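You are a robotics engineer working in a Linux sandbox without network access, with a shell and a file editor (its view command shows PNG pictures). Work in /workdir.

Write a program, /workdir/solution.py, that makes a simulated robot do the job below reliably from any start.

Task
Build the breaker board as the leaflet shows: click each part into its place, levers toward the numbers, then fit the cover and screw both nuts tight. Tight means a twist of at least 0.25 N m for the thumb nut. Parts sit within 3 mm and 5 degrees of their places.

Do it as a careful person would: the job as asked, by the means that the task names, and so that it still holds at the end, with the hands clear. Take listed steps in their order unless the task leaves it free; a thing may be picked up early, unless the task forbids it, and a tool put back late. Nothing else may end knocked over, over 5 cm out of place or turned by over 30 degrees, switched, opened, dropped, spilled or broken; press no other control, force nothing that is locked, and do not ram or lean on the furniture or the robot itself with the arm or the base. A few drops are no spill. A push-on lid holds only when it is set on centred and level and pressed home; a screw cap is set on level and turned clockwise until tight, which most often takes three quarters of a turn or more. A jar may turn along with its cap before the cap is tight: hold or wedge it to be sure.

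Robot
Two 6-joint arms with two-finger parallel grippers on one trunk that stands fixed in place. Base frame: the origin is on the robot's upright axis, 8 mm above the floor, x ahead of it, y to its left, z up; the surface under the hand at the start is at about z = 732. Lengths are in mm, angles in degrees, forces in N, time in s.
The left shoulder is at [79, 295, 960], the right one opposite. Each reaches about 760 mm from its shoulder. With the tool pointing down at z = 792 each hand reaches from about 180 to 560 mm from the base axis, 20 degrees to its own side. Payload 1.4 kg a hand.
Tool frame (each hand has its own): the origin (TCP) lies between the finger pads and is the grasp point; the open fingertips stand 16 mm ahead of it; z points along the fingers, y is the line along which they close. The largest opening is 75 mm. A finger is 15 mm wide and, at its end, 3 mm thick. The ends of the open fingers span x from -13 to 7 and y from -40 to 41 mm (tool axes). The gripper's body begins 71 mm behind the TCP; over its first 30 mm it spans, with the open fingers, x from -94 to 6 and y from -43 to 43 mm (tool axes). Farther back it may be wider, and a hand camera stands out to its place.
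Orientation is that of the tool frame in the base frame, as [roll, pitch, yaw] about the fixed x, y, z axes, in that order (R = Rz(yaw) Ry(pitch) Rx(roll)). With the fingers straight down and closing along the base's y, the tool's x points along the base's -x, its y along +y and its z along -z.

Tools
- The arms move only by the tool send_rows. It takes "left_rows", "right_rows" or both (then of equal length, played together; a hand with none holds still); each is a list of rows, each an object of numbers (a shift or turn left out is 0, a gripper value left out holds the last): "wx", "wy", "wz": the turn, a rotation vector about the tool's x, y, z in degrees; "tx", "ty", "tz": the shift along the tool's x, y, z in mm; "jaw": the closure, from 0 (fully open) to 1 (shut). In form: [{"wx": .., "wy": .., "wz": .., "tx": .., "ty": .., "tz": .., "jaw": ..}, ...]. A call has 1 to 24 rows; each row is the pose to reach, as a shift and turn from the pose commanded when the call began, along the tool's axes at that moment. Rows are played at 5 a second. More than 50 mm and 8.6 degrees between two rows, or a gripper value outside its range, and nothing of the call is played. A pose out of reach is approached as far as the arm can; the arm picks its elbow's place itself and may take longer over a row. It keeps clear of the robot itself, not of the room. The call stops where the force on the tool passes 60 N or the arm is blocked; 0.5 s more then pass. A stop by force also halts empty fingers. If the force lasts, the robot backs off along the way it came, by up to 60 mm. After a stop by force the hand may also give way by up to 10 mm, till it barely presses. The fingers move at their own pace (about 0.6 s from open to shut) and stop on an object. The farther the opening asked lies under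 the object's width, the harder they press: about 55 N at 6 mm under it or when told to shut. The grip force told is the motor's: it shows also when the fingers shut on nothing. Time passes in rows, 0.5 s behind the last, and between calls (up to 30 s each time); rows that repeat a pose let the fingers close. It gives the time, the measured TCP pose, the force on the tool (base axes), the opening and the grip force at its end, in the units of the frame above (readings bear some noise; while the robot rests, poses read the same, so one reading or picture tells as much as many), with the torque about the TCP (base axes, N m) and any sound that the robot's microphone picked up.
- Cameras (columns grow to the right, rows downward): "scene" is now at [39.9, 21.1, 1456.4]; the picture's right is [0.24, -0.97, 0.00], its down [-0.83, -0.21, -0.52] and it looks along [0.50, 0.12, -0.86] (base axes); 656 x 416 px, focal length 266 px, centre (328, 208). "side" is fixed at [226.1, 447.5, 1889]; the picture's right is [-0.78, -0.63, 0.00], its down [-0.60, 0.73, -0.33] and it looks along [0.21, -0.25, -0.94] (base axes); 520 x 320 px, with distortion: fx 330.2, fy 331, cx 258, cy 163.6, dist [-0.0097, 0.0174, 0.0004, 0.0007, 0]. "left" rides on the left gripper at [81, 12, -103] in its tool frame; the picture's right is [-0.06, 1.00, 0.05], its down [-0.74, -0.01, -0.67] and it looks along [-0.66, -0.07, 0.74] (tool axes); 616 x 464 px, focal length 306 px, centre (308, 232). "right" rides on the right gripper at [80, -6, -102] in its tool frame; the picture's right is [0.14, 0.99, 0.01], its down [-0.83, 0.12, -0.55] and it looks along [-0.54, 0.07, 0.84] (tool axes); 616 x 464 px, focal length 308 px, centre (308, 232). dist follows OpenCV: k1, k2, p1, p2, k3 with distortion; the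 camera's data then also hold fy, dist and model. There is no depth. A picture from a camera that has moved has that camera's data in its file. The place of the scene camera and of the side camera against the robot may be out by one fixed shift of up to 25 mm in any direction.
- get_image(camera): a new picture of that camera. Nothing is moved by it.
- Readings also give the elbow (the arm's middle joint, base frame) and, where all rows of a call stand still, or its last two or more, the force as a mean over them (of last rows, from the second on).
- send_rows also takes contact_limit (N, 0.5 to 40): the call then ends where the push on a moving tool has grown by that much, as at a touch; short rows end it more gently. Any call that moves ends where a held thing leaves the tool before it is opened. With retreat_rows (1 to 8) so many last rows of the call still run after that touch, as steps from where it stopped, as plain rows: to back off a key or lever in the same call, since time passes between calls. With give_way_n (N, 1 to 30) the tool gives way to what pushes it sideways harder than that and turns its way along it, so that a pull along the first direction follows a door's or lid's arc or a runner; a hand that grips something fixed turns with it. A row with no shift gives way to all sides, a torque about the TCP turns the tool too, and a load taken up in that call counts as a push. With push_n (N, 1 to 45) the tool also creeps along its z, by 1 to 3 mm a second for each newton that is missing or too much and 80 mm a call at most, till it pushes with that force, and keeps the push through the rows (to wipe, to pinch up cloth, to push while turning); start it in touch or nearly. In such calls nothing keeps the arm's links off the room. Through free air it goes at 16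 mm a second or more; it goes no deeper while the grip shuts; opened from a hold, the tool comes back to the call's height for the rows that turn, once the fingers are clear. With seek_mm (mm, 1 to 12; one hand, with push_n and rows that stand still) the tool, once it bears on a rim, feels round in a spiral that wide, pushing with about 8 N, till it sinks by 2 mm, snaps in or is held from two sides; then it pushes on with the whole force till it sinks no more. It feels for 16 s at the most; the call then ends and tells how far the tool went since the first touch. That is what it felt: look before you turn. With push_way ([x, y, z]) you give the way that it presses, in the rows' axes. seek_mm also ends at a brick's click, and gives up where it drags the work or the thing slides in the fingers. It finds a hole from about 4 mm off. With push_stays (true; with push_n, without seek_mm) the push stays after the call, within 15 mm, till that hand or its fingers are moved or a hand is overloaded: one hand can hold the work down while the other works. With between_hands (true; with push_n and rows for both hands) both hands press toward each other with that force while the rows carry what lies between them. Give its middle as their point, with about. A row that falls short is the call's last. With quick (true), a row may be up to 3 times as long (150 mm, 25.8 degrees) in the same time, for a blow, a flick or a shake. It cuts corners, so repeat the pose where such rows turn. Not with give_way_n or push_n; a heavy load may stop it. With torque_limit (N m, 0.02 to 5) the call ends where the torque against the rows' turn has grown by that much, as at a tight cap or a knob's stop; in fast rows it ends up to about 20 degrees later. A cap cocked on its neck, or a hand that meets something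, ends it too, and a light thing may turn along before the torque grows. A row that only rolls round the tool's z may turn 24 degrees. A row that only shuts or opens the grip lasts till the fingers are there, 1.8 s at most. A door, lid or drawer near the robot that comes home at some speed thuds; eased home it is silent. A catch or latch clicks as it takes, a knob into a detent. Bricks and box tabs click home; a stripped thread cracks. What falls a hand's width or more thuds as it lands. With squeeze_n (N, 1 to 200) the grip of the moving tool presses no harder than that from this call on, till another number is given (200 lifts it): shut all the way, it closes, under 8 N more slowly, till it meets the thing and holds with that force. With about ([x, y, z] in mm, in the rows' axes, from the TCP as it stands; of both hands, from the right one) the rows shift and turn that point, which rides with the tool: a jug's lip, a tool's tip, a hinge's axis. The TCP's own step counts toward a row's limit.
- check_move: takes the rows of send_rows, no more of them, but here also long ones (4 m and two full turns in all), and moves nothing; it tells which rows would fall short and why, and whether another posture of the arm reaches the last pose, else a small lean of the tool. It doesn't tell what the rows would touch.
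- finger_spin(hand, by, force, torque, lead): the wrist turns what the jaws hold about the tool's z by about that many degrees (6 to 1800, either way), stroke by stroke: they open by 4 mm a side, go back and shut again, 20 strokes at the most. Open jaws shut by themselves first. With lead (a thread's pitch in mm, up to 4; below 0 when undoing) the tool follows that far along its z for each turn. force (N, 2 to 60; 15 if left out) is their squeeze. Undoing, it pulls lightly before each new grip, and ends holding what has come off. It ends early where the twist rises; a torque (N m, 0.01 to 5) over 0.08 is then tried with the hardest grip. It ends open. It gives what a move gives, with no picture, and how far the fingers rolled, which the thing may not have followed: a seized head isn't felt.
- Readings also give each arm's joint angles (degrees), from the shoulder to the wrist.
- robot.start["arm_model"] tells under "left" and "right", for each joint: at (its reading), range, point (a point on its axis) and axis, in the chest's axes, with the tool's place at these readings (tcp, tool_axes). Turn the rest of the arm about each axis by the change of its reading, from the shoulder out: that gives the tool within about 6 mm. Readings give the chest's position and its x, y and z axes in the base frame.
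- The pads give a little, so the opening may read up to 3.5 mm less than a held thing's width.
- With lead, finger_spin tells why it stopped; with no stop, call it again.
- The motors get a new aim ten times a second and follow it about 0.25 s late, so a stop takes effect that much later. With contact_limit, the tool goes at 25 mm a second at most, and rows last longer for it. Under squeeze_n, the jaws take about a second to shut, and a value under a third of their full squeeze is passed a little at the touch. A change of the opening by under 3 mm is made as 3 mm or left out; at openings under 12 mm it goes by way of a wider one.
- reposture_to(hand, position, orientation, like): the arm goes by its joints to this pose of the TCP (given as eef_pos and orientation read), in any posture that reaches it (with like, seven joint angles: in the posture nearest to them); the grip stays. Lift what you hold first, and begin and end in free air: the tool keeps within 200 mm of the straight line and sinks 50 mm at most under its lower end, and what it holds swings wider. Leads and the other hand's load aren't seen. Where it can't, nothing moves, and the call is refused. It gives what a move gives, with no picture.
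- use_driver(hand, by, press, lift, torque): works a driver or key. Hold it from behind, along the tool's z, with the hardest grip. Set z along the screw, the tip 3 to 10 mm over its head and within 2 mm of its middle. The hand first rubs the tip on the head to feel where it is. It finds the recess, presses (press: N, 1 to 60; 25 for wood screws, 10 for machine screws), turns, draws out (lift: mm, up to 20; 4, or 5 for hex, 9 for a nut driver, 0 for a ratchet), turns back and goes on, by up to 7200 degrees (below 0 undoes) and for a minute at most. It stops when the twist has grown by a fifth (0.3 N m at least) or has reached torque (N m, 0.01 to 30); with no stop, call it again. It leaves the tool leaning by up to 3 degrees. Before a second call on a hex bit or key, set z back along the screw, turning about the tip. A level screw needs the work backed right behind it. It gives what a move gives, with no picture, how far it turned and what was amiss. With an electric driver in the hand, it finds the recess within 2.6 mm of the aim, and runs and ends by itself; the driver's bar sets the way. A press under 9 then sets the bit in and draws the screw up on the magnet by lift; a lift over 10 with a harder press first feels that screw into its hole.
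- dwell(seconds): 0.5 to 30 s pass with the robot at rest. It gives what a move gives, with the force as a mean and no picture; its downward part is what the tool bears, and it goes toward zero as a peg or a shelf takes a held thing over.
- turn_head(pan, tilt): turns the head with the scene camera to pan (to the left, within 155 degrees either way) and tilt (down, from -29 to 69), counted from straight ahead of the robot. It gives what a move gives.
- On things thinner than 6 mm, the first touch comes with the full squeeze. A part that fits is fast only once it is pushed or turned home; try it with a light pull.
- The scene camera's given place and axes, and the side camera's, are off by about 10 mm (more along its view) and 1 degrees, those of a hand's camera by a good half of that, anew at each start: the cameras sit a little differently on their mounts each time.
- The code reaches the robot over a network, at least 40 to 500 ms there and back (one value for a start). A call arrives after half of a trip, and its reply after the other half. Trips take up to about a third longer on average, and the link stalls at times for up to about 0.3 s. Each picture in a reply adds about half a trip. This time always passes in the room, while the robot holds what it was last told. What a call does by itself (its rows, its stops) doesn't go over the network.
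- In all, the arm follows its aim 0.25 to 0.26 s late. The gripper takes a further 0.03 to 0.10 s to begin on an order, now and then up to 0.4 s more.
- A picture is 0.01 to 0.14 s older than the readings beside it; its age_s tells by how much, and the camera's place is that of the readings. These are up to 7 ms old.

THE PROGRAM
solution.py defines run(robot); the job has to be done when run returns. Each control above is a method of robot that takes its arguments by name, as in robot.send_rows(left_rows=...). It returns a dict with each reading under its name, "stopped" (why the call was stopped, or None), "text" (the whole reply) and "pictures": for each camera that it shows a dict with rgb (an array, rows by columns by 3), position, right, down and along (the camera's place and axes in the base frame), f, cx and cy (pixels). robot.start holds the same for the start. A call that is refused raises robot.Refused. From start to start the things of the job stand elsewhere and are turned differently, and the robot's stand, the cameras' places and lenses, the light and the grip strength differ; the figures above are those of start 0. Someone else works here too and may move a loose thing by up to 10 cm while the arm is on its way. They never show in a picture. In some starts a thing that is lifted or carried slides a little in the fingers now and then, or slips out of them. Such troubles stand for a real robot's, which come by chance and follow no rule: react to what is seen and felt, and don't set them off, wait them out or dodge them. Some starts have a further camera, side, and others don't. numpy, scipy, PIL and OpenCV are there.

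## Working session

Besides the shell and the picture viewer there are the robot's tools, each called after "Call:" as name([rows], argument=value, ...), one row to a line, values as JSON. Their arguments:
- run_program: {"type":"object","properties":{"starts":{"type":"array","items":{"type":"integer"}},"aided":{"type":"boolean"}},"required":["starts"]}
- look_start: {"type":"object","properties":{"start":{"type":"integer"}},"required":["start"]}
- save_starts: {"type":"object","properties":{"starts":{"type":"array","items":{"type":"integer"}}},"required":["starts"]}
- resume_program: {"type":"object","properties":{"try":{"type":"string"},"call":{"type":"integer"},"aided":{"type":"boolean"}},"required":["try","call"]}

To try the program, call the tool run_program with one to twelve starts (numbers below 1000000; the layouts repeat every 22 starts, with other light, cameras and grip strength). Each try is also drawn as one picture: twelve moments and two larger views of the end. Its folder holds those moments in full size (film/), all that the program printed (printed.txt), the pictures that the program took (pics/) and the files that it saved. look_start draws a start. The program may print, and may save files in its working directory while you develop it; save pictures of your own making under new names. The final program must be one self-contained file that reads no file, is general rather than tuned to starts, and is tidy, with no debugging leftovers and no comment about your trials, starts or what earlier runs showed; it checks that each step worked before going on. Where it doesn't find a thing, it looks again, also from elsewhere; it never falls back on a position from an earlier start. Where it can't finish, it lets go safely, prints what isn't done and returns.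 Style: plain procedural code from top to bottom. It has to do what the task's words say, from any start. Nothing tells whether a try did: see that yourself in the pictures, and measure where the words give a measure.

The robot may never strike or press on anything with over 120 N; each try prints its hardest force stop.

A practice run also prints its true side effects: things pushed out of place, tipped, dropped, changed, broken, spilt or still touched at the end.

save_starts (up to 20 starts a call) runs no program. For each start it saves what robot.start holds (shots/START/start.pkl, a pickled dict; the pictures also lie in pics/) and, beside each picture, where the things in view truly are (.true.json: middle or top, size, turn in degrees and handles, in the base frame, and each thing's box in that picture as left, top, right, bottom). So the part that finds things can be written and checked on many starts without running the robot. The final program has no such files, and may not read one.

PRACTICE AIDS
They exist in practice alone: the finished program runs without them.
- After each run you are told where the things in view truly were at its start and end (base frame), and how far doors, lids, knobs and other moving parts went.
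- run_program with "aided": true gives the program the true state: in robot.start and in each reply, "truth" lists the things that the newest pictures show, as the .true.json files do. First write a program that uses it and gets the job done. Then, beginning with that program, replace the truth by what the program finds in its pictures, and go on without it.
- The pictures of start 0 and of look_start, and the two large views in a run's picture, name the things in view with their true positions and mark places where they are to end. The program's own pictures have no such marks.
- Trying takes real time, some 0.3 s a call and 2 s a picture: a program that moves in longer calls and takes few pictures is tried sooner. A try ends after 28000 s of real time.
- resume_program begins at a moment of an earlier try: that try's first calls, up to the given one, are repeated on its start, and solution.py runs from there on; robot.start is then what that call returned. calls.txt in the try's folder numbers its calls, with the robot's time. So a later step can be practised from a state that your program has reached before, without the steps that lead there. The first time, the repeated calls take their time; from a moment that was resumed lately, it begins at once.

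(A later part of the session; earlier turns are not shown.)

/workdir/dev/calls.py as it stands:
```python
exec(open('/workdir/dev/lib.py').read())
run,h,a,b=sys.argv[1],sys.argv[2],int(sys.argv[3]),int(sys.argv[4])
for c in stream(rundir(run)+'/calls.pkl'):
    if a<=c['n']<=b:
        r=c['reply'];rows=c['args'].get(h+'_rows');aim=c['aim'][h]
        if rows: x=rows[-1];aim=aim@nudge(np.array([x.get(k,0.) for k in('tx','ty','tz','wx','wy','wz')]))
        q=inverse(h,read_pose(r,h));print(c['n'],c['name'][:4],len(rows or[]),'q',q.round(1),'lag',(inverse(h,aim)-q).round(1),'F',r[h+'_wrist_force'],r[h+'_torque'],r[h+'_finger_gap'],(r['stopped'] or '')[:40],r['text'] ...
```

```bash
cd /workdir && cat src/75_fitting.py
```

```text
# ---------------------------------------------------------------- fitting parts to the plate

SCATTER = np.array([(0, 0), (-1, 0.3), (1, -0.3), (-2.2, -0.4), (2.2, 0.4), (-0.4, -1.2), (0.4, 1.2), (0, 0),
                    (-3.4, 0.4), (3.4, -0.4), (-1.8, 1.3), (1.8, -1.3), (-2, -1.8), (2, 1.8)])
PUSHES, TIGHT = (15, 24, 32, 39, 46, 52), 0.4
SEAT_DOUBT = np.diag([0.8, 0.6, 0.3, 0.3, 0.3, 0.5]) ** 2


def heights_of(kind):
    """How high over its seat a part meets the rims round it, and under what height it has surely passed them."""
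    return np.multiply({'cover': (16, 3.5), 'nut': (13, 9)}.get(kind, (4.5, 2.5) if kind in BARS else (11, 5.5)), S.scale)


def watch_board(view, closely):
    """Makes sure of the board's place by the plate and, looking closely, by the parts on it."""
    marks = [S.plate] + [part for part in fitted_parts() if closely and part.kind != 'nut']
    for along, turning in ((0.3, 0.1), (6, 2)):
        add_doubt(S.plate.place, level_doubt(S.plate, S.plate.place.value, along, turning))
        large = [track(view, mark) for mark in marks if mark.kind in LARGE]
        if any([track(view, mark) for mark in marks if mark.kind not in LARGE] + large) or False not in large:
            return
    S.doubted.append(S.plate)
    raise Setback("the board isn't where it was")


def offset_from(seat, hand):
    """Sees how far the load is off its seat, along the plate's axes."""
    watch_board(watch_load(hand, needed=True), closely=load_of(hand).kind in ('cover', 'nut'))
    return (inv(pose_of(S.plate)) @ pose_of(load_of(hand)) - seat)[:3, 3]


def set_in(hand, seat):
    """Lowers the load past the rims round its seat. A module leans away from its neighbour, so that it can be
    slid over a divider till its lower edge meets the next one. Further attempts spread along the line of sight."""
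    thing = load_of(hand)
    module, (rim, deep) = thing.kind in MODULES, heights_of(thing.kind)
    drop, within = (4.5, 1.0) if module else (7, 0.8)

    def over(x, y, height):
        return pose_of(S.plate) @ over_seat(thing.kind, seat, (x, y, height)) @ inv(thing.place.value)

    aside = module * min(9, (STUD_X * S.scale - seat[0, 3]) / 4)
    for _ in range(3):
        travel(hand, raised(hand, over(aside, 0, 0)))
        offset_from(seat, hand)
        settle(hand, raised(hand, over(aside, 0, 0)), 3, upward=12, turning=1.5, tries=3)
        glide(hand, over(3 * module, 0, rim + drop + 1), 10)
        if tool_of(hand)[2, 3] < over(0, 0, rim + drop + 16)[2, 3]:
            break
        log('  CAUGHT', offset(seat, thing))  #DEV
    else:
        raise Setback(f'the {thing.kind} catches on its way down')
    sight_line = rot(2, bearing((inv(pose_of(S.plate)) @ tool_of(hand))[:3, 0]))[:2, :2]
    for scatter in SCATTER[:5 if module else None] @ sight_line.T:
        foot = carry(thing.place.value, np.array([0, RAIL_Y, COVER_TOP]) * (thing.kind == 'cover'))
        arc = adjoint(inv(pose(foot, (inv(tool_of(hand)) @ pose_of(S.plate))[:3, :3]))) @ jacobian(hand, S.arms[hand].q)[:, 1]
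        x, y = scatter + module * (arc[:2] / arc[2] * (-1.6, 1.5) - (0.5, 0))
        for _ in range(4):
            offset_from(seat, hand)
            if settle(hand, over(x, y, rim), within, foot, 2.2, 0.35 if thing.kind == 'cover' else 0.6, drop, 4) == 0:
                break
        log('  ABOVE', scatter, offset(seat, thing), arc[:2] / arc[2])  #DEV
        bear_down(hand, tool_of(hand)[2, 3] - over(0, 0, rim - 7)[2, 3], foot)
        for force in (2.5, 4, 4, 0) if module else (0,):
            press(hand, over(*scatter * (not module), deep - 4), (0, 0, -4), foot)
            miss = offset_from(seat, hand)
            log('  DOWN', thing.kind, hand, force, offset(seat, thing))  #DEV
            if miss[2] < deep + 2 * (module and size(miss[:2]) < 1) and size(miss[:2]) < 6 or S.snapped:
                return foot
            way = -pose_of(S.plate)[:3, :3] @ (np.sign(miss) * np.eye(3)[int(miss[2] < rim - 2 or abs(miss[1]) > 1.8)])
            if force:
                press(hand, pose(2 * way - (0, 0, 2)) @ tool_of(hand), force * way - (0, 0, 2), foot)
        glide(hand, shift(0, 0, rim + 8 - miss[2]) @ tool_of(hand), 6)
        glide(hand, over(3 * module, 0, rim + drop + 1), 10)
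    raise Setback(f"the {thing.kind} won't go into its place")


def push(hand, forces, foot):
    """Pushes down harder and harder till a snap is heard, then eases off."""
    q = S.arms[hand].q
    drag, sag = friction(hand, q)
    for force in forces:
        if not S.snapped:
            strains = [straining(hand, q, (0, 0, less - force), foot) for less in (5, 0, 0, 0, 8)]
            play({hand: list(q + sag + np.eye(6)[1] * drag + strains)}, rest=0)
            log('  press', force, S.arms[hand].force, S.snapped)  #DEV
    play({hand: swing(inverse(hand, S.arms[hand].aim), q + sag)})


def missing_parts(view):
    watch_board(view, closely=False)
    shown = ('cover', 'nut') if part_at('cover', 0) else KIT
    fits = [(part, match_thing(view, part)) for part in fitted_parts() if part.kind in shown]
    log('  BOARD', ['%s %.2f/%d' % (p.kind[:3], f.match, f.count) for p, f in fits if f and f.count > 15])  #DEV
    return [part for part, fit in fits if fit and fit.count > 25 and fit.match < 0.3]


def check_board(hand):
    """Makes sure that the parts in sight have stayed in their places."""
    for part in missing_parts(look(hand, landmarks=0)):
        log('MISSING?', part.kind)  #DEV
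        if part in missing_parts(view_of(hand, middle_of(part)[:2], 300)):
            S.doubted.append(part)
            raise Setback(f"the {part.kind} isn't in its place")


def click_in(hand, seat):
    """Sets the load in and presses it home; the cover only has to lie on the plate. A part that wasn't heard
    to click has to stand a light pull, and is pressed once more."""
    thing, S.snapped = load_of(hand), False
    foot = set_in(hand, seat)
    press(hand, pose_of(S.plate) @ seat @ inv(thing.place.value), (0, 0, -5), foot)
    push(hand, (12,) if thing.kind == 'cover' else PUSHES, foot)
    home, thing.fast = tool_of(hand), S.snapped or thing.kind == 'cover'
    if thing.kind == 'cover' and offset_from(seat, hand)[2] > 2.5:
        raise Setback("the cover doesn't lie on the plate")
    if not thing.fast:
        glide(hand, shift(0, 0, 10) @ home, 4)
        if offset_from(seat, hand)[2] > 5:
            raise Setback(f"the {thing.kind} didn't click")
        glide(hand, home, 4)
    log('  SEATED', thing.kind, hand, offset(seat, thing), S.snapped, inv(thing.place.value)[:3, 2:].T.ravel())  #DEV
    assign(thing, S.plate, seat, SEAT_DOUBT)
    let_go(hand, thing.width)
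    glide(hand, raised(hand, tool_of(hand)))
    check_board(hand)
    return thing.fast


def press_home(part):
    """Presses a part that lies in its place with the shut fingertips, till it clicks or shows that it can't sink."""
    T, tip, S.snapped = pose_of(part), np.array([7.0, 0, 16]), False
    top = carry(T, np.multiply((0, 0, BAR_TOP) if part.kind in BARS else (0, 3, NOSE_TOP), S.scale))
    tools = [tool_down(top, bearing(T[:3, 0]) + flip, tilt) @ pose(-tip) for flip in (0, 180) for tilt in (12, 20, 28)]
    hand, tool = min(product(HANDS, tools), key=lambda option: posture_cost(*option))
    set_tips_on(hand, part, inv(T) @ tool, tip)
    push(hand, PUSHES, tip)
    part.fast = True
    log('  HOME', part.kind, hand, S.snapped, carry(inv(pose_of(part)) @ tool_of(hand), tip))  #DEV
    withdraw(hand, part, 75)
    return True


def thread_on(hand, seat):
    """Slips a nut over its stud, down to where the thread begins."""
    nut, S.snapped = load_of(hand), False
    set_in(hand, seat)
    assign(nut, S.plate, shift(0, 0, THREAD) @ seat, np.diag([0.5, 0.5, 2, 0.5, 0.5, 1]) ** 2)
    let_go(hand, S.arms[hand].gap - 10)
    glide(hand, raised(hand, tool_of(hand)))
    check_board(hand)
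    return False


def round_nut(nut, angle):
    """The tool round a nut on its stud, turned by an angle from where the fingers have most room."""
    place = nut.place.value[:3, 3] + (0, 0, NUT_TOP * S.scale + 8.5)
    return pose_of(S.plate) @ tool_down(place, 180 * (place[0] > 0) + angle) @ shift(6, 0, 0)


def stroke(hand, nut, angle, shut, **options):
    """Opens or shuts the jaws with the arm at ease, then turns the tool round the nut to an angle;
    gives the twist that it feels."""
    arm = S.arms[hand]
    if size(twist(inv(read_pose(S.reply, hand)) @ arm.aim)[3:]) > 2.4:
        relax(hand)
    start = bearing((inv(round_nut(nut, 0)) @ tool_of(hand))[0, :3])
    path = [joints_for(hand, round_nut(nut, step)) for step in np.linspace(start, angle, 2 + int(abs(angle - start) / 15))[1:]]
    aims = [inverse(hand, arm.aim)] + lead(hand, path)
    return play({hand: aims}, {hand: 0 if shut else NUT_WIDTH * S.scale + 9}, 1, quick=True, **options)[hand + '_torque'][2]


def tighten(nut):
    """Runs a nut down by some strokes and tries its hold; tells whether it is tight."""
    checkpoint('tighten')  #DEV
    angles = np.arange(-30, 31, 5)
    costs = {hand: np.minimum(posture_cost(hand, round_nut(nut, angles)), 20) for hand in HANDS}
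    hand = min(HANDS, key=lambda hand: costs[hand].sum())
    angles = angles[costs[hand] <= max(np.sort(costs[hand])[4], 19)]
    travel(hand, shift(0, 0, 22) @ round_nut(nut, angles.mean()), NUT_WIDTH * S.scale + 16)
    watch_board(look(hand, landmarks=0), closely=True)
    settle(hand, round_nut(nut, angles.mean()), 2, upward=4, turning=3, drop=16, tries=4)
    bear_down(hand, tool_of(hand)[2, 3] - round_nut(nut, 0)[2, 3], (0, 0, 8))
    idle, bottom, gain = [0.1], (PLATE_TOP + COVER_TOP) * S.scale, PITCH * np.ptp(angles) / 360
    for count in range(8 + int((nut.place.value[2, 3] - bottom) / gain)):
        stroke(hand, nut, angles[-1], False)
        if count % 8 == 0:
            watch_board(look(hand, landmarks=0), closely=True)
        settle(hand, round_nut(nut, angles[-1]), 3.5, upward=2.5, turning=6, tries=2)
        log('  stroke', count, twist(inv(round_nut(nut, angles[-1])) @ tool_of(hand))[:3], idle[-1])  #DEV
        try:
            idle.append(stroke(hand, nut, angles[0], True, squeeze_n=30, torque_limit=0.2))
        except Setback:
            break
        if idle[-1] > np.median(idle) + 0.2 or S.arms[hand].gap < NUT_WIDTH * S.scale - 4:
            break
        nut.place.value[2, 3] = max(nut.place.value[2, 3] - gain, bottom)
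    stroke(hand, nut, angles.mean() + 12, False)
    nut.fast = any(stroke(hand, nut, angle, True, squeeze_n=200) > np.median(idle) + TIGHT
                   for angle in angles.mean() + np.arange(8, -17, -4))
    log('  TIGHT', nut.fast, count, S.reply[hand + '_torque'], np.median(idle), S.arms[hand].gap)  #DEV
    let_go(hand, NUT_WIDTH * S.scale - 10)
    glide(hand, raised(hand, tool_of(hand)))
    check_board(hand)
    return nut.fast
```

```bash
cd /workdir && grep -n "earth bar" runs/041_start202272/log.txt | cut -c1-220 | head -80
```

```text
10:[32 56/98]     guess 16 earth bar w1.39 m0.99 p0.87 sh1.00 n118
19:[32 56/154] DRAG [380.     0.   742.72] 20.693822049013775 ['geyser breaker', 'neutral bar', 'earth bar', 'nut']
43:[56 130/210] DRAG [380.     0.   742.72] 20.693822049013775 ['geyser breaker', 'neutral bar', 'earth bar']
67:[81 180/257] DRAG [380.    -0.   742.72] 20.693822049013775 ['geyser breaker', 'earth bar']
95:[106 222/299] DRAG [380.    -0.   742.72] 20.693822049013775 ['earth bar']
98:[108 227/303]     fit 38 earth bar OK m0.87 n106 s0.4 [-0.4 -0.4  0.4 -0.  -0.1  0. ]
100:[110 230/305]     fit 39 earth bar OK m0.89 n104 s0.3 [ 0.   0.3  0.3  0.  -0.1  0.1]
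106:[114 235/309]     fit 40 earth bar OK m0.89 n97 s0.3 [ 0.1 -0.1  0.2 -0.1 -0.2  0. ]
110:[117 240/312]   round earth bar [-1.61  0.18 -2.64  0.24 -0.03 -0.18]
111:[118 241/313]   pinch earth bar 26.786936899285756 25.9
112:[120 244/316]     fit 41 earth bar OK m0.96 n67 s0.5 [-0.8  0.9  0.3 -0.6 -0.2 -0.3]
114:[122 249/322]     fit 42 earth bar OK m0.96 n67 s0.8 [ 0.6  0.8 -0.3  0.2  0.1  0.6]
116:[124 252/325]     fit 43 earth bar OK m0.95 n67 s0.1 [ 0.1  0.2 -0.1  0.2 -0.   0.1]
119:[129 260/333]     fit 44 earth bar OK m0.88 n103 s1.9 [-0.1  0.   6.  -0.  -0.7 -0.1]
201:[216 426/489] CHECKPOINT ('earth bar', 60.0)
205:[219 437/498]     fit 67 earth bar OK m0.81 n98 s1.6 [-0.1 -1.9 -0.3  0.   0.2 -0. ]
208:[221 440/501]     fit 68 earth bar OK m0.86 n97 s0.6 [-0.1 -0.1  0.3  0.1  0.3 -0.1]
210:[223 443/503]     fit 69 earth bar OK m0.89 n96 s1.5 [ 0.7 -0.2  0.6  0.1  0.  -0.2]
216:[227 449/507]   round earth bar [-0.29  0.2  -2.52  0.34  0.15  0.29]
217:[228 451/509]   pinch earth bar 26.786936899285756 26.1
218:[230 454/513]     fit 70 earth bar OK m0.89 n73 s0.8 [ 0.6  1.1 -0.   0.7  0.7 -0.4]
222:[235 466/529]     fit 71 earth bar OK m0.77 n76 s1.2 [ 0.  -0.3  0.2  0.9 -0.3 -1. ]
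223:[237 469/533]     fit 72 earth bar OK m0.69 n38 s0.8 [-0.5  1.7 -1.4  0.7  0.2  0.3]
224:[239 472/537]     fit 73 earth bar OK m0.72 n40 s0.6 [-1.2  0.4 -1.   0.2 -0.2  0.1]
232:[244 479/545]     fit 74 earth bar OK m0.68 n38 s0.5 [-0.6  0.5 -0.2 -0.   0.3 -0. ]
240:[249 487/552]   pinch earth bar 10.945200023364073 10.4
241:[255 497/563]     fit 75 earth bar OK m0.72 n39 s1.4 [-1.1 -0.7  0.5 -2.1  0.8  0.9]
243:[257 502/569]     fit 76 earth bar OK m0.72 n37 s0.1 [ 0.1 -0.1  0.1  0.1  0.1 -0.1]
248:[260 507/576]     fit 77 earth bar OK m0.72 n37 s0.3 [-0.2  0.1 -0.1 -0.1 -0.1  0.2]
257:[264 512/582]     fit 78 earth bar OK m0.74 n38 s0.2 [-0.   0.  -0.2 -0.3 -0.2  0. ]
261:[267 516/588]     fit 79 earth bar OK m0.65 n29 s0.8 [ 0.2 -0.1  0.  -0.3 -0.1 -0.4]
263:[267 516/588]   DOWN earth bar left 0 [ 0.49  0.35  1.32  0.03  0.26 -0.15]
271:[284 549/633]     fit 80 earth bar OK m0.74 n40 s0.5 [ 0.  -0.1 -0.  -0.1  0.5  0.2]
273:[286 552/637]     fit 81 earth bar OK m0.68 n38 s0.3 [-0.2 -0.1 -0.1 -0.   0.3  0.2]
278:[292 560/644]     fit 82 earth bar OK m0.61 n129 s0.9 [-1.2  0.2  0.9 -0.2 -0.1 -0.5]
280:[293 563/646] CHECKPOINT ('earth bar', 60.0)
283:[295 565/648]     fit 83 earth bar OK m0.64 n113 s1.9 [ 1.1  0.6 -0.4 -0.   0.1 -0.1]
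285:[297 568/651]     fit 84 earth bar OK m0.65 n129 s0.4 [ 0.  -0.2  0.1 -0.1  0.2 -0.1]
289:[300 572/653]     fit 85 earth bar OK m0.77 n109 s0.9 [ 0.3  0.1  0.8 -0.1 -0.2  0.1]
295:[304 579/657]   round earth bar [ 0.2   1.12  0.23 -0.07  1.15 -0.06]
296:[305 580/658]   pinch earth bar 10.945200023364073 10.4
297:[307 582/662]     fit 86 earth bar OK m0.84 n47 s0.6 [-0.9 -0.   0.9 -0.6 -0.5  0.1]
299:[309 588/669]     fit 87 earth bar OK m0.82 n46 s0.5 [ 0.1 -0.2  0.5 -0.1  0.5  0. ]
304:[312 593/675]     fit 88 earth bar OK m0.82 n47 s1.1 [ 0.4  0.3  0.1  0.8 -0.3 -0.5]
314:[317 600/683]     fit 89 earth bar OK m0.75 n47 s0.6 [-0.   0.4 -0.  -0.1 -0.   0. ]
318:[320 604/688]     fit 90 earth bar OK m0.79 n43 s0.3 [-0.1 -0.  -0.1 -0.3 -0.1 -0.1]
320:[320 604/688]   DOWN earth bar left 0 [ 0.58  0.09  1.06  0.18  0.38 -0.21]
328:[337 636/726]     fit 91 earth bar OK m0.76 n47 s0.2 [-0.  -0.2 -0.1 -0.3  0.   0.1]
330:[339 639/730]     fit 92 earth bar OK m0.87 n48 s0.1 [ 0.1 -0.2 -0.  -0.2 -0.   0. ]
335:[345 648/737]     fit 93 earth bar OK m0.64 n129 s1.0 [-0.4 -0.2  0.7 -0.2  0.3  0.1]
337:[346 651/738] CHECKPOINT ('earth bar', 60.0)
340:[348 653/740]     fit 94 earth bar OK m0.63 n119 s0.2 [ 0.4  0.1  0.1 -0.1 -0.   0.1]
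342:[350 656/743]     fit 95 earth bar OK m0.66 n129 s0.6 [ 0.2  0.1  0.1 -0.   0.2  0.2]
349:[355 663/748]     fit 96 earth bar OK m0.80 n109 s0.9 [ 0.3  0.1  0.6  0.  -0.1  0.3]
353:[358 668/750]   round earth bar [-0.06  0.23  0.25  0.12  0.89  0.17]
354:[359 669/751]   pinch earth bar 10.945200023364073 10.4
355:[361 672/755]     fit 97 earth bar OK m0.80 n39 s0.7 [-0.9  0.   0.8 -0.8 -0.4  0. ]
357:[363 678/761]     fit 98 earth bar OK m0.82 n40 s1.2 [ 0.3 -0.2  0.6  0.6  0.7  0.1]
360:[365 682/765]     fit 99 earth bar OK m0.86 n40 s1.2 [ 0.2 -0.1  0.  -0.8 -0.1 -0.1]
369:[369 687/770]     fit 100 earth bar OK m0.86 n41 s0.5 [ 0.  -0.1  0.  -0.5  0.  -0.1]
379:[374 693/776]     fit 101 earth bar OK m0.83 n40 s0.7 [ 0.1  0.3  0.1  0.3 -0.1  0.2]
386:[377 697/780]     fit 102 earth bar OK m0.78 n39 s0.3 [-0.   0.3  0.1  0.2  0.1 -0. ]
390:[380 701/784]     fit 103 earth bar OK m0.76 n34 s0.1 [-0.1  0.1 -0.   0.2  0.   0.1]
392:[380 701/784]   DOWN earth bar left 0 [ 0.43 -0.03  1.14  0.01  0.2   0.03]
399:[390 720/806]     fit 104 earth bar OK m0.86 n42 s1.0 [ 0.3 -0.2  0.1  0.  -0.  -0.4]
401:[390 720/806] SETBACK the earth bar didn't click 
402:[398 736/821]     fit 105 earth bar OK m0.84 n41 s0.4 [-0.2 -0.2 -0.2 -0.3 -0.1  0.2]
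404:[400 739/824]     fit 106 earth bar OK m0.89 n40 s0.1 [-0.2 -0.1 -0.1 -0.1  0.   0. ]
409:[406 748/832]     fit 107 earth bar OK m0.64 n129 s0.5 [-0.1 -0.   0.2 -0.1  0.3  0. ]
411:[407 750/833] CHECKPOINT ('earth bar', 60.0)
414:[409 752/835]     fit 108 earth bar OK m0.69 n95 s1.5 [ 0.7  0.6 -0.6  0.  -0.   0.1]
416:[411 756/837]     fit 109 earth bar OK m0.66 n129 s0.6 [-0.2 -0.3  0.3 -0.1  0.2  0.1]
418:[413 758/839]     fit 110 earth bar OK m0.76 n109 s1.0 [-0.1 -0.2  0.  -0.   0.4  0.2]
426:[418 766/842]   round earth bar [-0.45  0.08  0.45  0.32  0.26 -0.01]
427:[419 768/843]   pinch earth bar 10.945200023364073 10.4
428:[421 770/846]     fit 111 earth bar OK m0.74 n55 s1.3 [-1.2 -0.4 -0.1 -0.2 -1.5  1.1]
430:[423 776/851]     fit 112 earth bar OK m0.74 n53 s0.3 [ 0.2  0.2  0.1  0.4 -0.3 -0.3]
433:[425 780/855]     fit 113 earth bar OK m0.76 n54 s1.1 [ 0.3 -0.4  0.2 -0.8 -0.1 -0. ]
443:[430 786/862]     fit 114 earth bar OK m0.73 n54 s0.6 [ 0.1 -0.2  0.1 -0.5  0.1  0. ]
447:[433 790/866]     fit 115 earth bar OK m0.66 n47 s1.9 [ 0.4  0.2 -0.2  0.2  0.4  0.2]
```

```bash
cd /workdir && sed -n '262,280p;392,402p;447,520p' runs/041_start202272/log.txt | cut -c1-200; python3 dev/calls.py 041_start202272 left 266 280 | cut -c1-260
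```

```text
[267 516/588]     fit 79 plate OK m0.84 n271 s5.5 [-0.9 -0.6 -1.7 -0.1  0.1  0. ]
[267 516/588]   DOWN earth bar left 0 [ 0.49  0.35  1.32  0.03  0.26 -0.15]
[269 520/595]   press 15 [-6.1  6.3 11.5] False
[270 522/598]   press 24 [-5.   3.8 20.5] False
[271 524/602]   press 32 [-0.3  1.8 27.8] False
[272 526/605]   press 39 [ 1.  -1.1 32.3] False
[273 528/608]   press 46 [ 2.6 -2.5 39.5] False
[274 530/611] CUT left joints allow a turn about the tool's z of: [60.0, -170.0] | stops so far: 1 | stopped in row 5 (left hand): the arm was blocked (hand on something outside); the commanded pose i
[276 533/614] SETBACK a move was cut short 
[284 549/633]     fit 80 earth bar OK m0.74 n40 s0.5 [ 0.  -0.1 -0.  -0.1  0.5  0.2]
[286 552/637]     fit 81 plate OK m0.67 n35 s0.7 [-0.5  0.6 -0.5 -0.  -0.2  0.1]
[286 552/637]     fit 81 earth bar OK m0.68 n38 s0.3 [-0.2 -0.1 -0.1 -0.   0.3  0.2]
[286 552/637]   settle [ 1.3 -0.2  0.1 -0.  -0.3  0. ] [ 0.04  0.5  -0.07 -0.32 -0.05  0.1 ]
[287 554/639]   stepped [ 0.    0.62 -1.03  0.    0.06  0.  ] [ 0.04 -0.33  0.19  0.   -0.13  0.  ]
[287 554/639]   settle [-0.2  0.   0.3 -0.1 -0.  -0. ] [ 0.04  0.4  -0.01 -0.32 -0.09  0.1 ]
[292 560/644]     fit 82 plate OK m0.80 n51 s2.8 [ 1.1  2.4  1.   0.2 -0.2 -0. ]
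[292 560/644]     fit 82 earth bar OK m0.61 n129 s0.9 [-1.2  0.2  0.9 -0.2 -0.1 -0.5]
[293 563/646] FOUND []
[293 563/646] CHECKPOINT ('earth bar', 60.0)
[380 701/784]   DOWN earth bar left 0 [ 0.43 -0.03  1.14  0.01  0.2   0.03]
[382 705/789]   press 15 [-7.6  7.   8.5] False
[383 707/791]   press 24 [-4.5  2.7 18.8] False
[384 709/793]   press 32 [-4.1  2.3 26.5] False
[385 711/796]   press 39 [-5.1  3.5 30.6] False
[386 713/798]   press 46 [ 0.5  0.3 38.3] False
[387 715/801]   press 52 [-2.1  0.3 45.3] False
[390 720/806]     fit 104 earth bar OK m0.86 n42 s1.0 [ 0.3 -0.2  0.1  0.  -0.  -0.4]
[390 720/806]     fit 104 plate OK m0.90 n300 s3.1 [ 1.4  0.9  1.4  0.1 -0.2 -0.1]
[390 720/806] SETBACK the earth bar didn't click 
[398 736/821]     fit 105 earth bar OK m0.84 n41 s0.4 [-0.2 -0.2 -0.2 -0.3 -0.1  0.2]
[433 790/866]     fit 115 earth bar OK m0.66 n47 s1.9 [ 0.4  0.2 -0.2  0.2  0.4  0.2]
[433 790/866]     fit 115 plate OK m0.90 n274 s5.3 [-1.1 -1.  -1.2 -0.2  0.1  0.1]
[433 790/866]   DOWN earth bar left 0 [ 0.5   0.18 -0.37 -0.23 -0.28  0.2 ]
[435 795/871]   press 15 [-1.8  1.5 11.3] False
[436 797/873]   press 24 [-1.8  0.1 19.2] False
[437 799/876]   press 32 [-5.5  3.4 25.2] False
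[438 801/878]   press 39 [-2.6  0.1 33.6] False
[439 803/880]   press 46 [-1.  -0.8 39.4] False
[440 805/882] CUT left joints allow a turn about the tool's z of: [70.0, -170.0] | stops so far: 3 | stopped in row 5 (left hand): the arm was blocked (hand on something outside); the commanded pose i
[442 807/885] SETBACK a move was cut short 
[450 820/898]     fit 116 earth bar OK m0.80 n54 s1.0 [-0.4 -0.1  0.3  0.1 -0.1  0.2]
[452 824/902]     fit 117 plate OK m0.65 n220 s0.3 [-0.4 -0.7 -0.8 -0.   0.2 -0.1]
[452 824/902]     fit 117 earth bar OK m0.76 n55 s0.4 [-0.2 -0.1  0.1 -0.   0.1  0.2]
[452 824/902]   settle [ 1.6 -0.6 -0.6  0.1 -0.3 -0.1] [-0.02  0.19 -0.1   0.17 -0.06  0.14]
[453 826/903]   stepped [-0.23  1.09 -1.   -0.4   0.13  0.25] [-0.22  0.14  0.19 -0.04  0.04 -0.13]
[453 826/903]   settle [-0.3 -0.4 -0.3  0.   0.2 -0. ] [-0.09  0.23 -0.04  0.16 -0.04  0.1 ]
[458 833/909]     fit 118 plate OK m0.75 n284 s2.2 [ 0.8  1.5  1.1  0.3 -0.   0.1]
[458 833/909]     fit 118 earth bar OK m0.64 n129 s0.6 [ 0.6  0.4  0.1 -0.1  0.2 -1. ]
[459 835/910] FOUND []
[459 835/910] CHECKPOINT ('earth bar', 60.0)
[459 835/910] PLAN earb!l23:9 q[-10  37  16  15  -9  22] at[473 209] toFalse
[461 837/911]     fit 119 plate OK m0.78 n393 s1.2 [-1.3 -0.5 -0.7  0.1  0.2  0.1]
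[461 837/912]     fit 119 earth bar OK m0.63 n118 s1.0 [ 0.8 -0.2 -0.3  0.1 -0.   0. ]
[463 840/913]     fit 120 plate OK m0.75 n279 s0.4 [-0.6 -0.2 -0.9  0.1  0.1 -0. ]
[463 840/914]     fit 120 earth bar OK m0.63 n129 s0.3 [ 0.1 -0.1 -0.1 -0.   0.2  0.1]
[463 840/914]   settle [-0.3  0.4 -0.1  0.  -0.1  0.1] [-0.09  0.23 -0.04  0.16 -0.04  0.1 ]
[465 843/916]     fit 121 earth bar OK m0.75 n109 s0.8 [-0.3 -0.3 -0.   0.1 -0.2  0.2]
[465 843/916]   settle [ 2.4  0.3 -0.6  0.   0.1  0.2] [-0.09  0.23 -0.04  0.16 -0.04  0.1 ]
[466 845/916]   stepped [ 0.    0.65 -0.68  0.    0.36 -0.19] [ 0.    0.08 -0.29  0.12  0.27 -0.19]
[466 845/916]   settle [ 0.7  0.4  0.2 -0.   0.   0.1] [-0.09  0.26 -0.13  0.16  0.04  0.04]
[468 848/918]   round earth bar [-2.21 -0.26 -1.79  0.22  0.45  0.15]
[469 849/919]   pinch earth bar 10.945200023364073 10.4
[471 852/922]     fit 122 earth bar OK m0.73 n53 s1.4 [-1.9 -0.7  0.8 -0.3  1.6  1.5]
[471 852/922]   held [ 0.83  0.35  1.7  -0.65 -1.82 -1.05]
[473 856/925]     fit 123 earth bar OK m0.76 n55 s3.0 [ 0.9  0.4  0.5  0.3 -1.2 -1. ]
[473 856/925]     fit 123 plate OK m0.90 n362 s1.3 [-1.2  1.2 -0.6 -0.  -0.1  0.2]
[473 856/925]   settle [ 1.7  0.4  0.2 -0.9 -0.4  0.8] [-0.09  0.26 -0.13  0.16  0.04  0.04]
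[474 858/927]   stepped [ 0.66 -0.38  0.   -0.63 -0.45 -0.55] [ 0.2  -0.31  0.48 -0.26  0.07  0.01]
[474 858/927]   settle [ 0.3  0.6 -0.1 -0.1 -0.3  0.2] [-0.03  0.17 -0.13  0.08  0.06  0.05]
[476 861/930]     fit 124 earth bar OK m0.84 n54 s2.8 [ 0.8  0.4  0.3  0.3 -0.8 -0.9]
[476 861/930]     fit 124 plate OK m0.93 n318 s1.0 [-0.3  0.1  1.4 -0.1 -0.1  0. ]
[476 861/930]   settle [ 4.3 -0.9  0.2 -0.4 -0.1  1. ] [-0.03  0.17 -0.13  0.08  0.06  0.05]
[477 863/931]   stepped [ 0.3   0.    0.   -0.74 -0.22 -0.4 ] [ 0.24  0.1  -0.3  -0.07 -0.02  0.12]
[477 863/931]   settle [ 3.4  0.7  0.3 -0.1 -0.1  0.2] [ 0.04  0.17 -0.13  0.06  0.05  0.08]
[478 865/932]   stepped [ 0.24  0.    0.   -0.35  0.    0.12] [ 0.22 -0.   -0.01 -0.26  0.   -0.17]
[478 865/932]   settle [ 2.6  0.8  0.2 -0.   0.   0.6] [ 0.11  0.17 -0.13 -0.02  0.05  0.03]
[479 866/933]   stepped [ 0.    0.    0.   -0.27  0.58 -0.26] [ 0.   -0.05  0.08  0.38 -0.01 -0.06]
[479 866/933]   settle [-2.1  1.7  0.2  0.   0.7  0.1] [ 0.11  0.17 -0.13  0.09  0.05  0.01]
[480 868/935]   stepped [ 0.    0.    0.    0.48  0.   -0.08] [ 0.    0.05 -0.07  0.17  0.    0.27]
[481 868/935]     fit 125 earth bar OK m0.84 n54 s1.4 [ 0.3  0.   0.1 -0.5 -0.3 -0.4]
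[481 868/935]     fit 125 plate OK m0.92 n317 s2.4 [ 1.2  0.5 -0.4  0.2 -0.2 -0.1]
[481 868/935]   settle [ 0.5 -1.4  0.2 -0.4  0.4 -0.2] [ 0.11  0.17 -0.13  0.15  0.05  0.09]
[482 870/937]   stepped [ 0.    0.    0.   -0.24 -0.18  0.  ] [ 0.   -0.08  0.11 -0.38  0.15  0.  ]
[482 870/937]   settle [ 1.7 -0.5  0.2 -0.3  0.2 -0. ] [ 0.11  0.17 -0.13  0.03  0.09  0.09]
[483 871/938]   stepped [ 0.    0.    0.   -0.28  0.15  0.  ] [ 0.    0.    0.04 -0.15 -0.22  0.  ]
[483 871/938]   settle [-0.2 -1.1  0.1 -0.4  0.5 -0.2] [ 0.11  0.17 -0.13 -0.01  0.03  0.09]
[484 872/939]   stepped [ 0.    0.    0.    0.   -0.25  0.19] [ 0.    0.04 -0.1   0.15 -0.25 -0.09]
[484 872/939]   settle [-0.8 -0.8  0.2 -0.4  0.6  0.2] [ 0.11  0.17 -0.13 -0.01 -0.05  0.07]
[485 874/940]   stepped [ 0.    0.    0.    0.   -0.25 -0.19] [ 0.    0.05 -0.06  0.06 -0.03 -0.16]
[486 874/941]     fit 126 earth bar OK m0.80 n54 s0.5 [ 0.2  0.2  0.1 -0.  -0.2 -0.4]
[486 874/941]     fit 126 plate OK m0.90 n322 s2.1 [-1.  -0.7  0.  -0.   0.1  0.1]
[486 874/941]   settle [-0.7  0.8 -0.  -0.2  0.5  0.6] [ 0.11  0.17 -0.13 -0.01 -0.06  0.02]
[487 876/942]   stepped [ 0.    0.    0.    0.    0.1  -0.56] [ 0.   -0.08  0.16  0.   -0.04 -0.02]
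[487 876/942]   settle [-1.   0.9 -0.  -0.3  0.5 -0.3] [ 0.11  0.17 -0.13 -0.01 -0.07  0.01]
[488 878/943]   stepped [ 0.    0.    0.    0.27 -0.05  0.16] [ 0.    0.1  -0.23 -0.1  -0.05  0.16]
[488 878/943]   settle [ 1.4 -1.3  0.1 -0.5  0.2 -0.3] [ 0.11  0.17 -0.13 -0.04 -0.08  0.06]
[489 879/945]   stepped [ 0.    0.    0.   -0.32 -0.06  0.16] [ 0.   -0.03  0.14  0.13  0.08  0.04]
[489 879/945]   settle [-0.8  1.3 -0.2 -0.1  0.5 -0.1] [ 0.11  0.17 -0.13 -0.01 -0.06  0.07]
[490 880/946]   stepped [0.   0.   0.   0.27 0.09 0.  ] [ 0.    0.04 -0.13 -0.01 -0.16  0.  ]
[491 880/947]     fit 127 earth bar OK m0.85 n54 s0.5 [ 0.2  0.   0.1 -0.3 -0.1 -0.2]
[491 880/947]     fit 127 plate OK m0.92 n316 s1.2 [ 0.8  0.5  0.   0.1 -0.1 -0. ]
[491 880/947]   settle [ 0.6 -1.9  0.1 -0.5  0.4  0. ] [ 0.11  0.17 -0.13 -0.01 -0.11  0.07]
[492 883/949]   stepped [ 0.    0.    0.   -0.32 -0.24 -0.09] [ 0.   -0.08  0.11 -0.4  -0.01 -0.01]
[492 883/949]   settle [ 1.3 -1.1  0.2 -0.4  0.3 -0. ] [ 0.11  0.17 -0.13 -0.13 -0.11  0.07]
266 send 3 q [-39.   52.8 -13.7  32.6 -25.   49.7] lag [ 0.4  3.4  1.9 -0.9 -0.4  1. ] F [0.0, -0.9, 11.9] [0.16, -0.12, 0.18] 10.4  
268 send 3 q [-39.   52.2 -12.8  31.5 -25.   49.4] lag [ 0.4  0.8  1.3  0.4 -0.1 -0.7] F [4.3, -2.7, 4.4] [0.03, -0.23, 0.0] 10.6  
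269 send 6 q [-39.2  52.5 -12.9  31.8 -24.8  49.5] lag [0.1 4.2 1.3 1.8 1.7 0.1] F [-6.1, 6.3, 11.5] [-0.23, -0.25, 0.06] 10.6  
270 send 6 q [-39.1  52.9 -13.2  32.4 -24.6  49.6] lag [0.  7.  3.5 4.  3.8 0. ] F [-5.0, 3.8, 20.5] [-0.28, -0.25, 0.03] 10.6  
271 send 6 q [-39.1  53.8 -13.2  33.  -24.6  49.7] lag [ 0.1  9.   5.2  5.9  5.8 -0.1] F [-0.3, 1.8, 27.8] [-0.42, -0.3, 0.0] 10.6  
272 send 6 q [-39.2  54.1 -13.3  33.2 -24.6  49.8] lag [ 0.2 11.3  6.8  7.9  7.5 -0.1] F [1.0, -1.1, 32.3] [-0.26, -0.31, 0.01] 10.6  
273 send 6 q [-39.2  54.1 -13.   32.9 -24.5  49.7] lag [ 0.2 13.8  7.9 10.4  9.3 -0.1] F [2.6, -2.5, 39.5] [-0.41, -0.42, 0.06] 10.6  
274 send 5 q [-39.2  53.  -13.3  32.4 -24.7  49.7] lag [ 0.1 17.1  9.4 12.8 10.9 -0.1] F [0.9, 2.6, 5.2] [0.08, -0.04, 0.13] 10.6 stopped in row 5 (left hand): the arm wa 
275 repo 0 q [-39.1  52.6 -13.3  32.1 -25.   49.7] lag [-0.1  0.4  0.1  0.2  0.3 -0. ] F [-5.5, 3.3, 1.4] [-0.03, -0.12, 0.04] 10.6  
276 repo 0 q [-39.1  52.6 -13.3  32.1 -25.   49.7] lag [-0.1  0.4  0.1  0.2  0.3 -0. ] F [-5.1, 2.6, 2.3] [0.03, -0.16, 0.11] 10.6  
277 send 9 q [-39.   46.  -23.5  49.7 -25.   49.8] lag [-0.1 -2.2 -1.3  1.   0.2 -0. ] F [1.1, 0.4, -0.4] [-0.09, -0.05, -0.01] 10.6  
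278 repo 0 q [-39.   46.  -23.3  49.5 -25.1  49.7] lag [-0.  -0.  -0.2  0.2  0.   0.1] F [-0.2, -0.3, 0.2] [-0.03, 0.02, -0.03] 10.4  
279 send 0 q [-39.   46.  -23.3  49.5 -25.1  49.7] lag [-0.  -0.  -0.2  0.2  0.   0.1] F [0.9, 0.1, 0.6] [-0.03, 0.0, -0.02] 10.4  
280 send 0 q [-39.   46.  -23.3  49.5 -25.1  49.7] lag [-0.  -0.  -0.2  0.2  0.   0.1] F [-0.2, 0.1, -0.8] [0.05, 0.02, 0.02] 10.4  
```

```bash
cd /workdir && cat src/50_motion.py src/80_job.py
```

```text
# ---------------------------------------------------------------- moving

STIFFNESS = np.radians([78.0, 78.0, 78.0, 10.5, 10.5, 10.5])
BACKLASH = np.array([0.11, 0, 0, 0.1, 0.17, 0.08])
SAG_MOST = np.array([0.4, 1.5, 1.5, 3.0, 3.0, 1.0])
AIM_LOW, AIM_HIGH = np.array([-120, -80, -68, -87, -87, -117]), np.array([120, 115, 84, 87, 87, 117])


class Setback(Exception):
    """A step didn't go as planned."""


def read_pose(reply, hand):
    return pose(reply[hand + '_eef_pos'], Rotation.from_euler('xyz', reply[hand + '_orientation'], degrees=True).as_matrix())


def listen(reply):
    S.snapped = S.snapped or 'snap' in reply.get('text', '').partition('heard')[2]
    if 'heard' in reply.get('text', '') and 'clock' not in reply: log('HEARD in picture')  #DEV
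    return reply


def note_reply(reply):
    for hand, arm in S.arms.items():
        q = inverse(hand, read_pose(reply, hand))
        note_travel(arm, np.clip(arm.q, q - BACKLASH, q + BACKLASH))
        arm.gap = reply[hand + '_finger_gap']
        arm.force = np.array(reply[hand + '_wrist_force'])  #DEV
    S.reply = reply
    return listen(reply)


def friction(hand, q):
    """How far each joint trails its aim: the part that follows its motion, and the steady part."""
    load = weight_torques(hand, q)
    return (np.array([0.4, 1.25 + 0.13 * (max(load[1], 3) - 9), 0.9, 1.25, 1.3, 0.9]),
            np.array([0, -0.27, -0.2, 0, 0, 0]) + S.arms[hand].sag)


def straining(hand, q, force, point=(0, 0, 0)):
    """How far the joints' aims must lie ahead for the tool to bear on a point of its frame with a force."""
    force = forward(hand, q)[:3, :3].T @ force
    slopes = adjoint(inv(pose(point))) @ jacobian(hand, q)
    return np.degrees(slopes[:3].T @ force) / 1000 / STIFFNESS


def realign(hand):
    """Makes the arm's aim known again after a move was cut short."""
    S.arms[hand].aim = read_pose(S.reply, hand)
    with suppress(S.robot.Refused):
        note_reply(S.robot.reposture_to(hand=hand, position=S.reply[hand + '_eef_pos'],
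                                        orientation=S.reply[hand + '_orientation'], like=S.reply[hand + '_joint angles']))


def play(aims, gaps=None, rest=2, **options):
    """Plays rows of joint aims for one hand or both, then some rows of rest; long steps are divided."""
    poses = {hand: [S.arms[hand].aim] for hand in aims}
    for i in range(max(len(rows) for rows in aims.values()) + rest):
        steps = {hand: (poses[hand][-1], forward(hand, rows[min(i, len(rows) - 1)].clip(AIM_LOW, AIM_HIGH)))
                 for hand, rows in aims.items()}
        changes = [twist(inv(A) @ B) for A, B in steps.values()]
        longest = max(max(size(change[:3]) / 49, size(change[3:]) / 8.4) for change in changes)
        parts = 1 + int(longest / (3 if options.get('quick') else 1))
        for hand, (A, B) in steps.items():
            poses[hand] += [between(A, B, (k + 1) / parts) for k in range(parts)]
    for first in range(1, len(poses[hand]), 24):
        rows = {}
        for hand in aims:
            back, jaw = inv(S.arms[hand].aim), {'jaw': float(1 - gaps[hand] / 75)} if gaps else {}
            rows[hand + '_rows'] = [dict(zip(('tx', 'ty', 'tz', 'wx', 'wy', 'wz'), twist(back @ T).round(6).tolist()), **jaw)
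                                    for T in poses[hand][first:first + 24]]
        reply = note_reply(S.robot.send_rows(**rows, **options))
        if reply['stopped'] or 'out of reach' in reply['text']:
            log('CUT', brief(reply))  #DEV
            for hand in HANDS:
                realign(hand)
            raise Setback('a move was cut short')
        for hand in aims:
            S.arms[hand].aim = poses[hand][first:first + 24][-1]
    return reply


def lead(hand, path):
    """Aims that run ahead of a path of joint angles by what friction holds back."""
    path = np.array([S.arms[hand].q, *path])
    aims = []
    for i in range(1, len(path)):
        drag, sag = friction(hand, path[i])
        way = path[min(i + 1, len(path) - 1)] - path[max(0, min(i - 1, len(path) - 3))]
        aims.append(path[i] + sag + drag * np.clip(way / 0.08, -1, 1))
    return aims


def line(hand, start, end, step):
    change = twist(inv(start) @ end)
    count = 1 + int(max(size(change[:3]) / step, size(change[3:]) / min(7, step / 3)))
    return [joints_for(hand, between(start, end, (i + 1) / count)) for i in range(count)]


def swing(start, end):
    count = 1 + int(np.abs(end - start).max() / 6)
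    return list(np.linspace(start, end, count + 1)[1:])


def glide(hand, T, step=15.0, gap=None):
    play({hand: lead(hand, line(hand, tool_of(hand), T, step))}, None if gap is None else {hand: gap})


def relax(hand):
    """Sets the aim where the arm rests, so that it strains against nothing."""
    arm = S.arms[hand]
    start, end = inverse(hand, arm.aim), arm.q + friction(hand, arm.q)[1]
    play({hand: swing(start, end)})


def settle(hand, T, within=1.0, point=(0, 0, 8), upward=2.0, turning=1.0, drop=0.0, tries=6):
    """Brings a point of the tool to its place in the pose T, moving as few joints as will do. With a drop
    it stops that much higher, where the shoulder alone will bring it down. Gives the number of moves."""
    arm = S.arms[hand]
    level = adjoint(inv(pose(point, T[:3, :3].T)))
    if drop:
        arc = level @ jacobian(hand, arm.q)[:, 1]
        level[:2] -= np.outer(arc[:2] / arc[2], level[2])
    level /= np.array([within, within, upward, 1.3, 1.3, turning])[:, None]
    choices = np.array(list(np.ndindex((2,) * 6))[1:], bool)
    for attempt in range(tries):
        miss = level @ twist(inv(tool_of(hand)) @ T) + [0, 0, drop / upward, 0, 0, 0]
        log('  settle', np.round(miss, 1), arm.sag)  #DEV
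        if max(size(miss[:2]), *np.abs(miss[2:])) < 1:
            return attempt
        slopes, steps = level @ jacobian(hand, arm.q), np.zeros(choices.shape)
        for step, moving in zip(steps, choices):
            step[moving] = np.linalg.lstsq(slopes[:, moving], miss, rcond=None)[0]
        scatter = (size(slopes.T) * size(inv(jacobian(hand, arm.q)) * [1.2, 1.2, 1.2, 0.1, 0.1, 0.1])) ** 2
        step = steps[np.argmin(size(steps @ slopes.T - miss) ** 2 + 0.1 * choices @ scatter)]
        goal = arm.q + step
        drag, sag = friction(hand, goal)
        play({hand: [goal + sag + np.sign(step) * (drag - 0.05)]})
        log('  stepped', step, goal - arm.q)  #DEV
        arm.sag = np.clip(arm.sag + np.where(step != 0, 0.3 * np.clip(goal - arm.q, -1.5, 1.5), 0), -SAG_MOST, SAG_MOST)
    return tries


def bear_down(hand, depth, point, aside=None):
    """Lowers the tool by the shoulder alone, while the wrist may draw it aside."""
    arm = S.arms[hand]
    slopes = adjoint(inv(pose(point, tool_of(hand)[:3, :3].T))) @ jacobian(hand, arm.q)
    drag, sag = friction(hand, arm.q)
    down = np.eye(6)[1] * (drag[1] - depth / slopes[2, 1])
    if aside is None:
        aims = np.linspace(np.eye(6)[1] * drag[1], down, 2 + int(depth / 4))[1:]
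    else:
        step = np.r_[0, 0, 0, np.linalg.solve(slopes[[0, 1, 5], 3:], aside)]
        step += drag * np.clip(2.5 * step / np.abs(step).max(), -1, 1)
        aims = np.linspace(down + 0.3 * step, down + step, 8)
    play({hand: list(arm.q + sag + aims)})


def press(hand, T, force, point):
    """Moves toward the tool pose T while a point of the tool's frame bears on something with a force."""
    path = line(hand, tool_of(hand), T, 6)
    play({hand: [aim + straining(hand, q, force, point) for aim, q in zip(lead(hand, path), path)]})


def set_jaws(hand, gap, squeeze=200):
    note_reply(S.robot.send_rows(**{hand + '_rows': [{'jaw': float(1 - gap / 75)}]}, squeeze_n=squeeze))
    return S.arms[hand].gap
# ---------------------------------------------------------------- the job


def carry_out(plan):
    """Makes the planned move; tells whether it ends with the thing in a hand."""
    log('PLAN', describe(plan))  #DEV
    if np.isinf(plan.cost):
        raise Setback(f'no hand can get at the {plan.thing.kind}')
    if plan.grip is None:
        rake(plan.hand, plan.thing, plan.hold, plan.tip, plan.way)
    elif plan.thing.kind == 'cover' and plan.spot is not None:
        draw(plan.thing, {plan.hand: plan.grip}, plan.spot)
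    else:
        pick(plan.hand, plan.thing, plan.grip)
        if plan.spot is not None:
            put_down(plan.hand, plan.spot)
            plan.thing.tried = 0.0
    return plan.thing.parent in HANDS


def bring_plate():
    """Clears a thing out of the plate's lane, or draws the plate once the lane is clear; tells whether it is there."""
    checkpoint('plate')  #DEV
    drag, S.station = S.drag, S.drag.path[-1]
    if size((pose_of(S.plate) - S.station)[:2, 3]) < 25:
        S.lane = np.zeros(GRID, np.uint8)
        return True
    drag.path = slide_path(S.plate, pose_of(S.plate), S.station)
    S.lane, drag.moves = lane_of(drag), drag.moves + 1
    crossed = things_in(S.lane) if drag.moves < 20 else []
    log('DRAG', S.station[:3, 3], drag.cost, [t.kind for t in crossed])  #DEV
    for thing in sorted(crossed, key=lambda thing: grip_costs(thing, pose_of(thing), obstacles(thing)).min()):
        plan = plan_next(thing, seats_of(thing.kind), direct=False)
        if np.isfinite(plan.cost):
            return carry_out(plan)
    draw(S.plate, drag.grips, S.station)
    return False


def steps_left():
    return [step for step in STEPS if not getattr(part_at(*step), 'fast', False)]


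def advance():
    """Does the next thing that brings a part to its place; tells whether it is there. Either nut may go first."""
    checkpoint(*steps_left()[:1])  #DEV
    for part in fitted_parts():
        if not part.fast:
            return tighten(part) if part.kind == 'nut' else press_home(part)
    if not steps_left():
        return True
    S.station, (kind, x) = pose_of(S.plate), steps_left()[0]
    seats = [seat for step in (steps_left() if kind == 'nut' else [(kind, x)]) for seat in seats_of(*step)]
    loose = [thing for thing in known_things() if thing.kind == kind and thing.parent is not S.plate]
    plan = min((plan_next(thing, seats) for thing in loose), key=lambda plan: plan.cost)
    if not carry_out(plan):
        return False
    thing = plan.thing
    if grips_of(thing).uses[thing.grip] == 'pass':
        pass_over(thing.parent, seats)
    seat = min(seats, key=lambda seat: fit_costs(thing, [seat])[HANDS.index(thing.parent), thing.grip])
    return (thread_on if kind == 'nut' else click_in)(thing.parent, seat)


def persist(step, *arguments):
    """Repeats a step till it tells that it is done, and sets things right after each setback."""
    setbacks, upset = 0, False
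    for _ in range(25):
        try:
            if upset:
                recover()
            upset = False
            if step(*arguments):
                return
        except (Setback, S.robot.Refused, ValueError):
            log('SETBACK', sys.exc_info()[1], traceback.format_exc() * isinstance(sys.exc_info()[1], ValueError))  #DEV
            setbacks, upset = setbacks + 1, True
            if setbacks > D.most: raise  #DEV
            if setbacks > 9:
                raise
    raise Setback('a step is getting nowhere')
```

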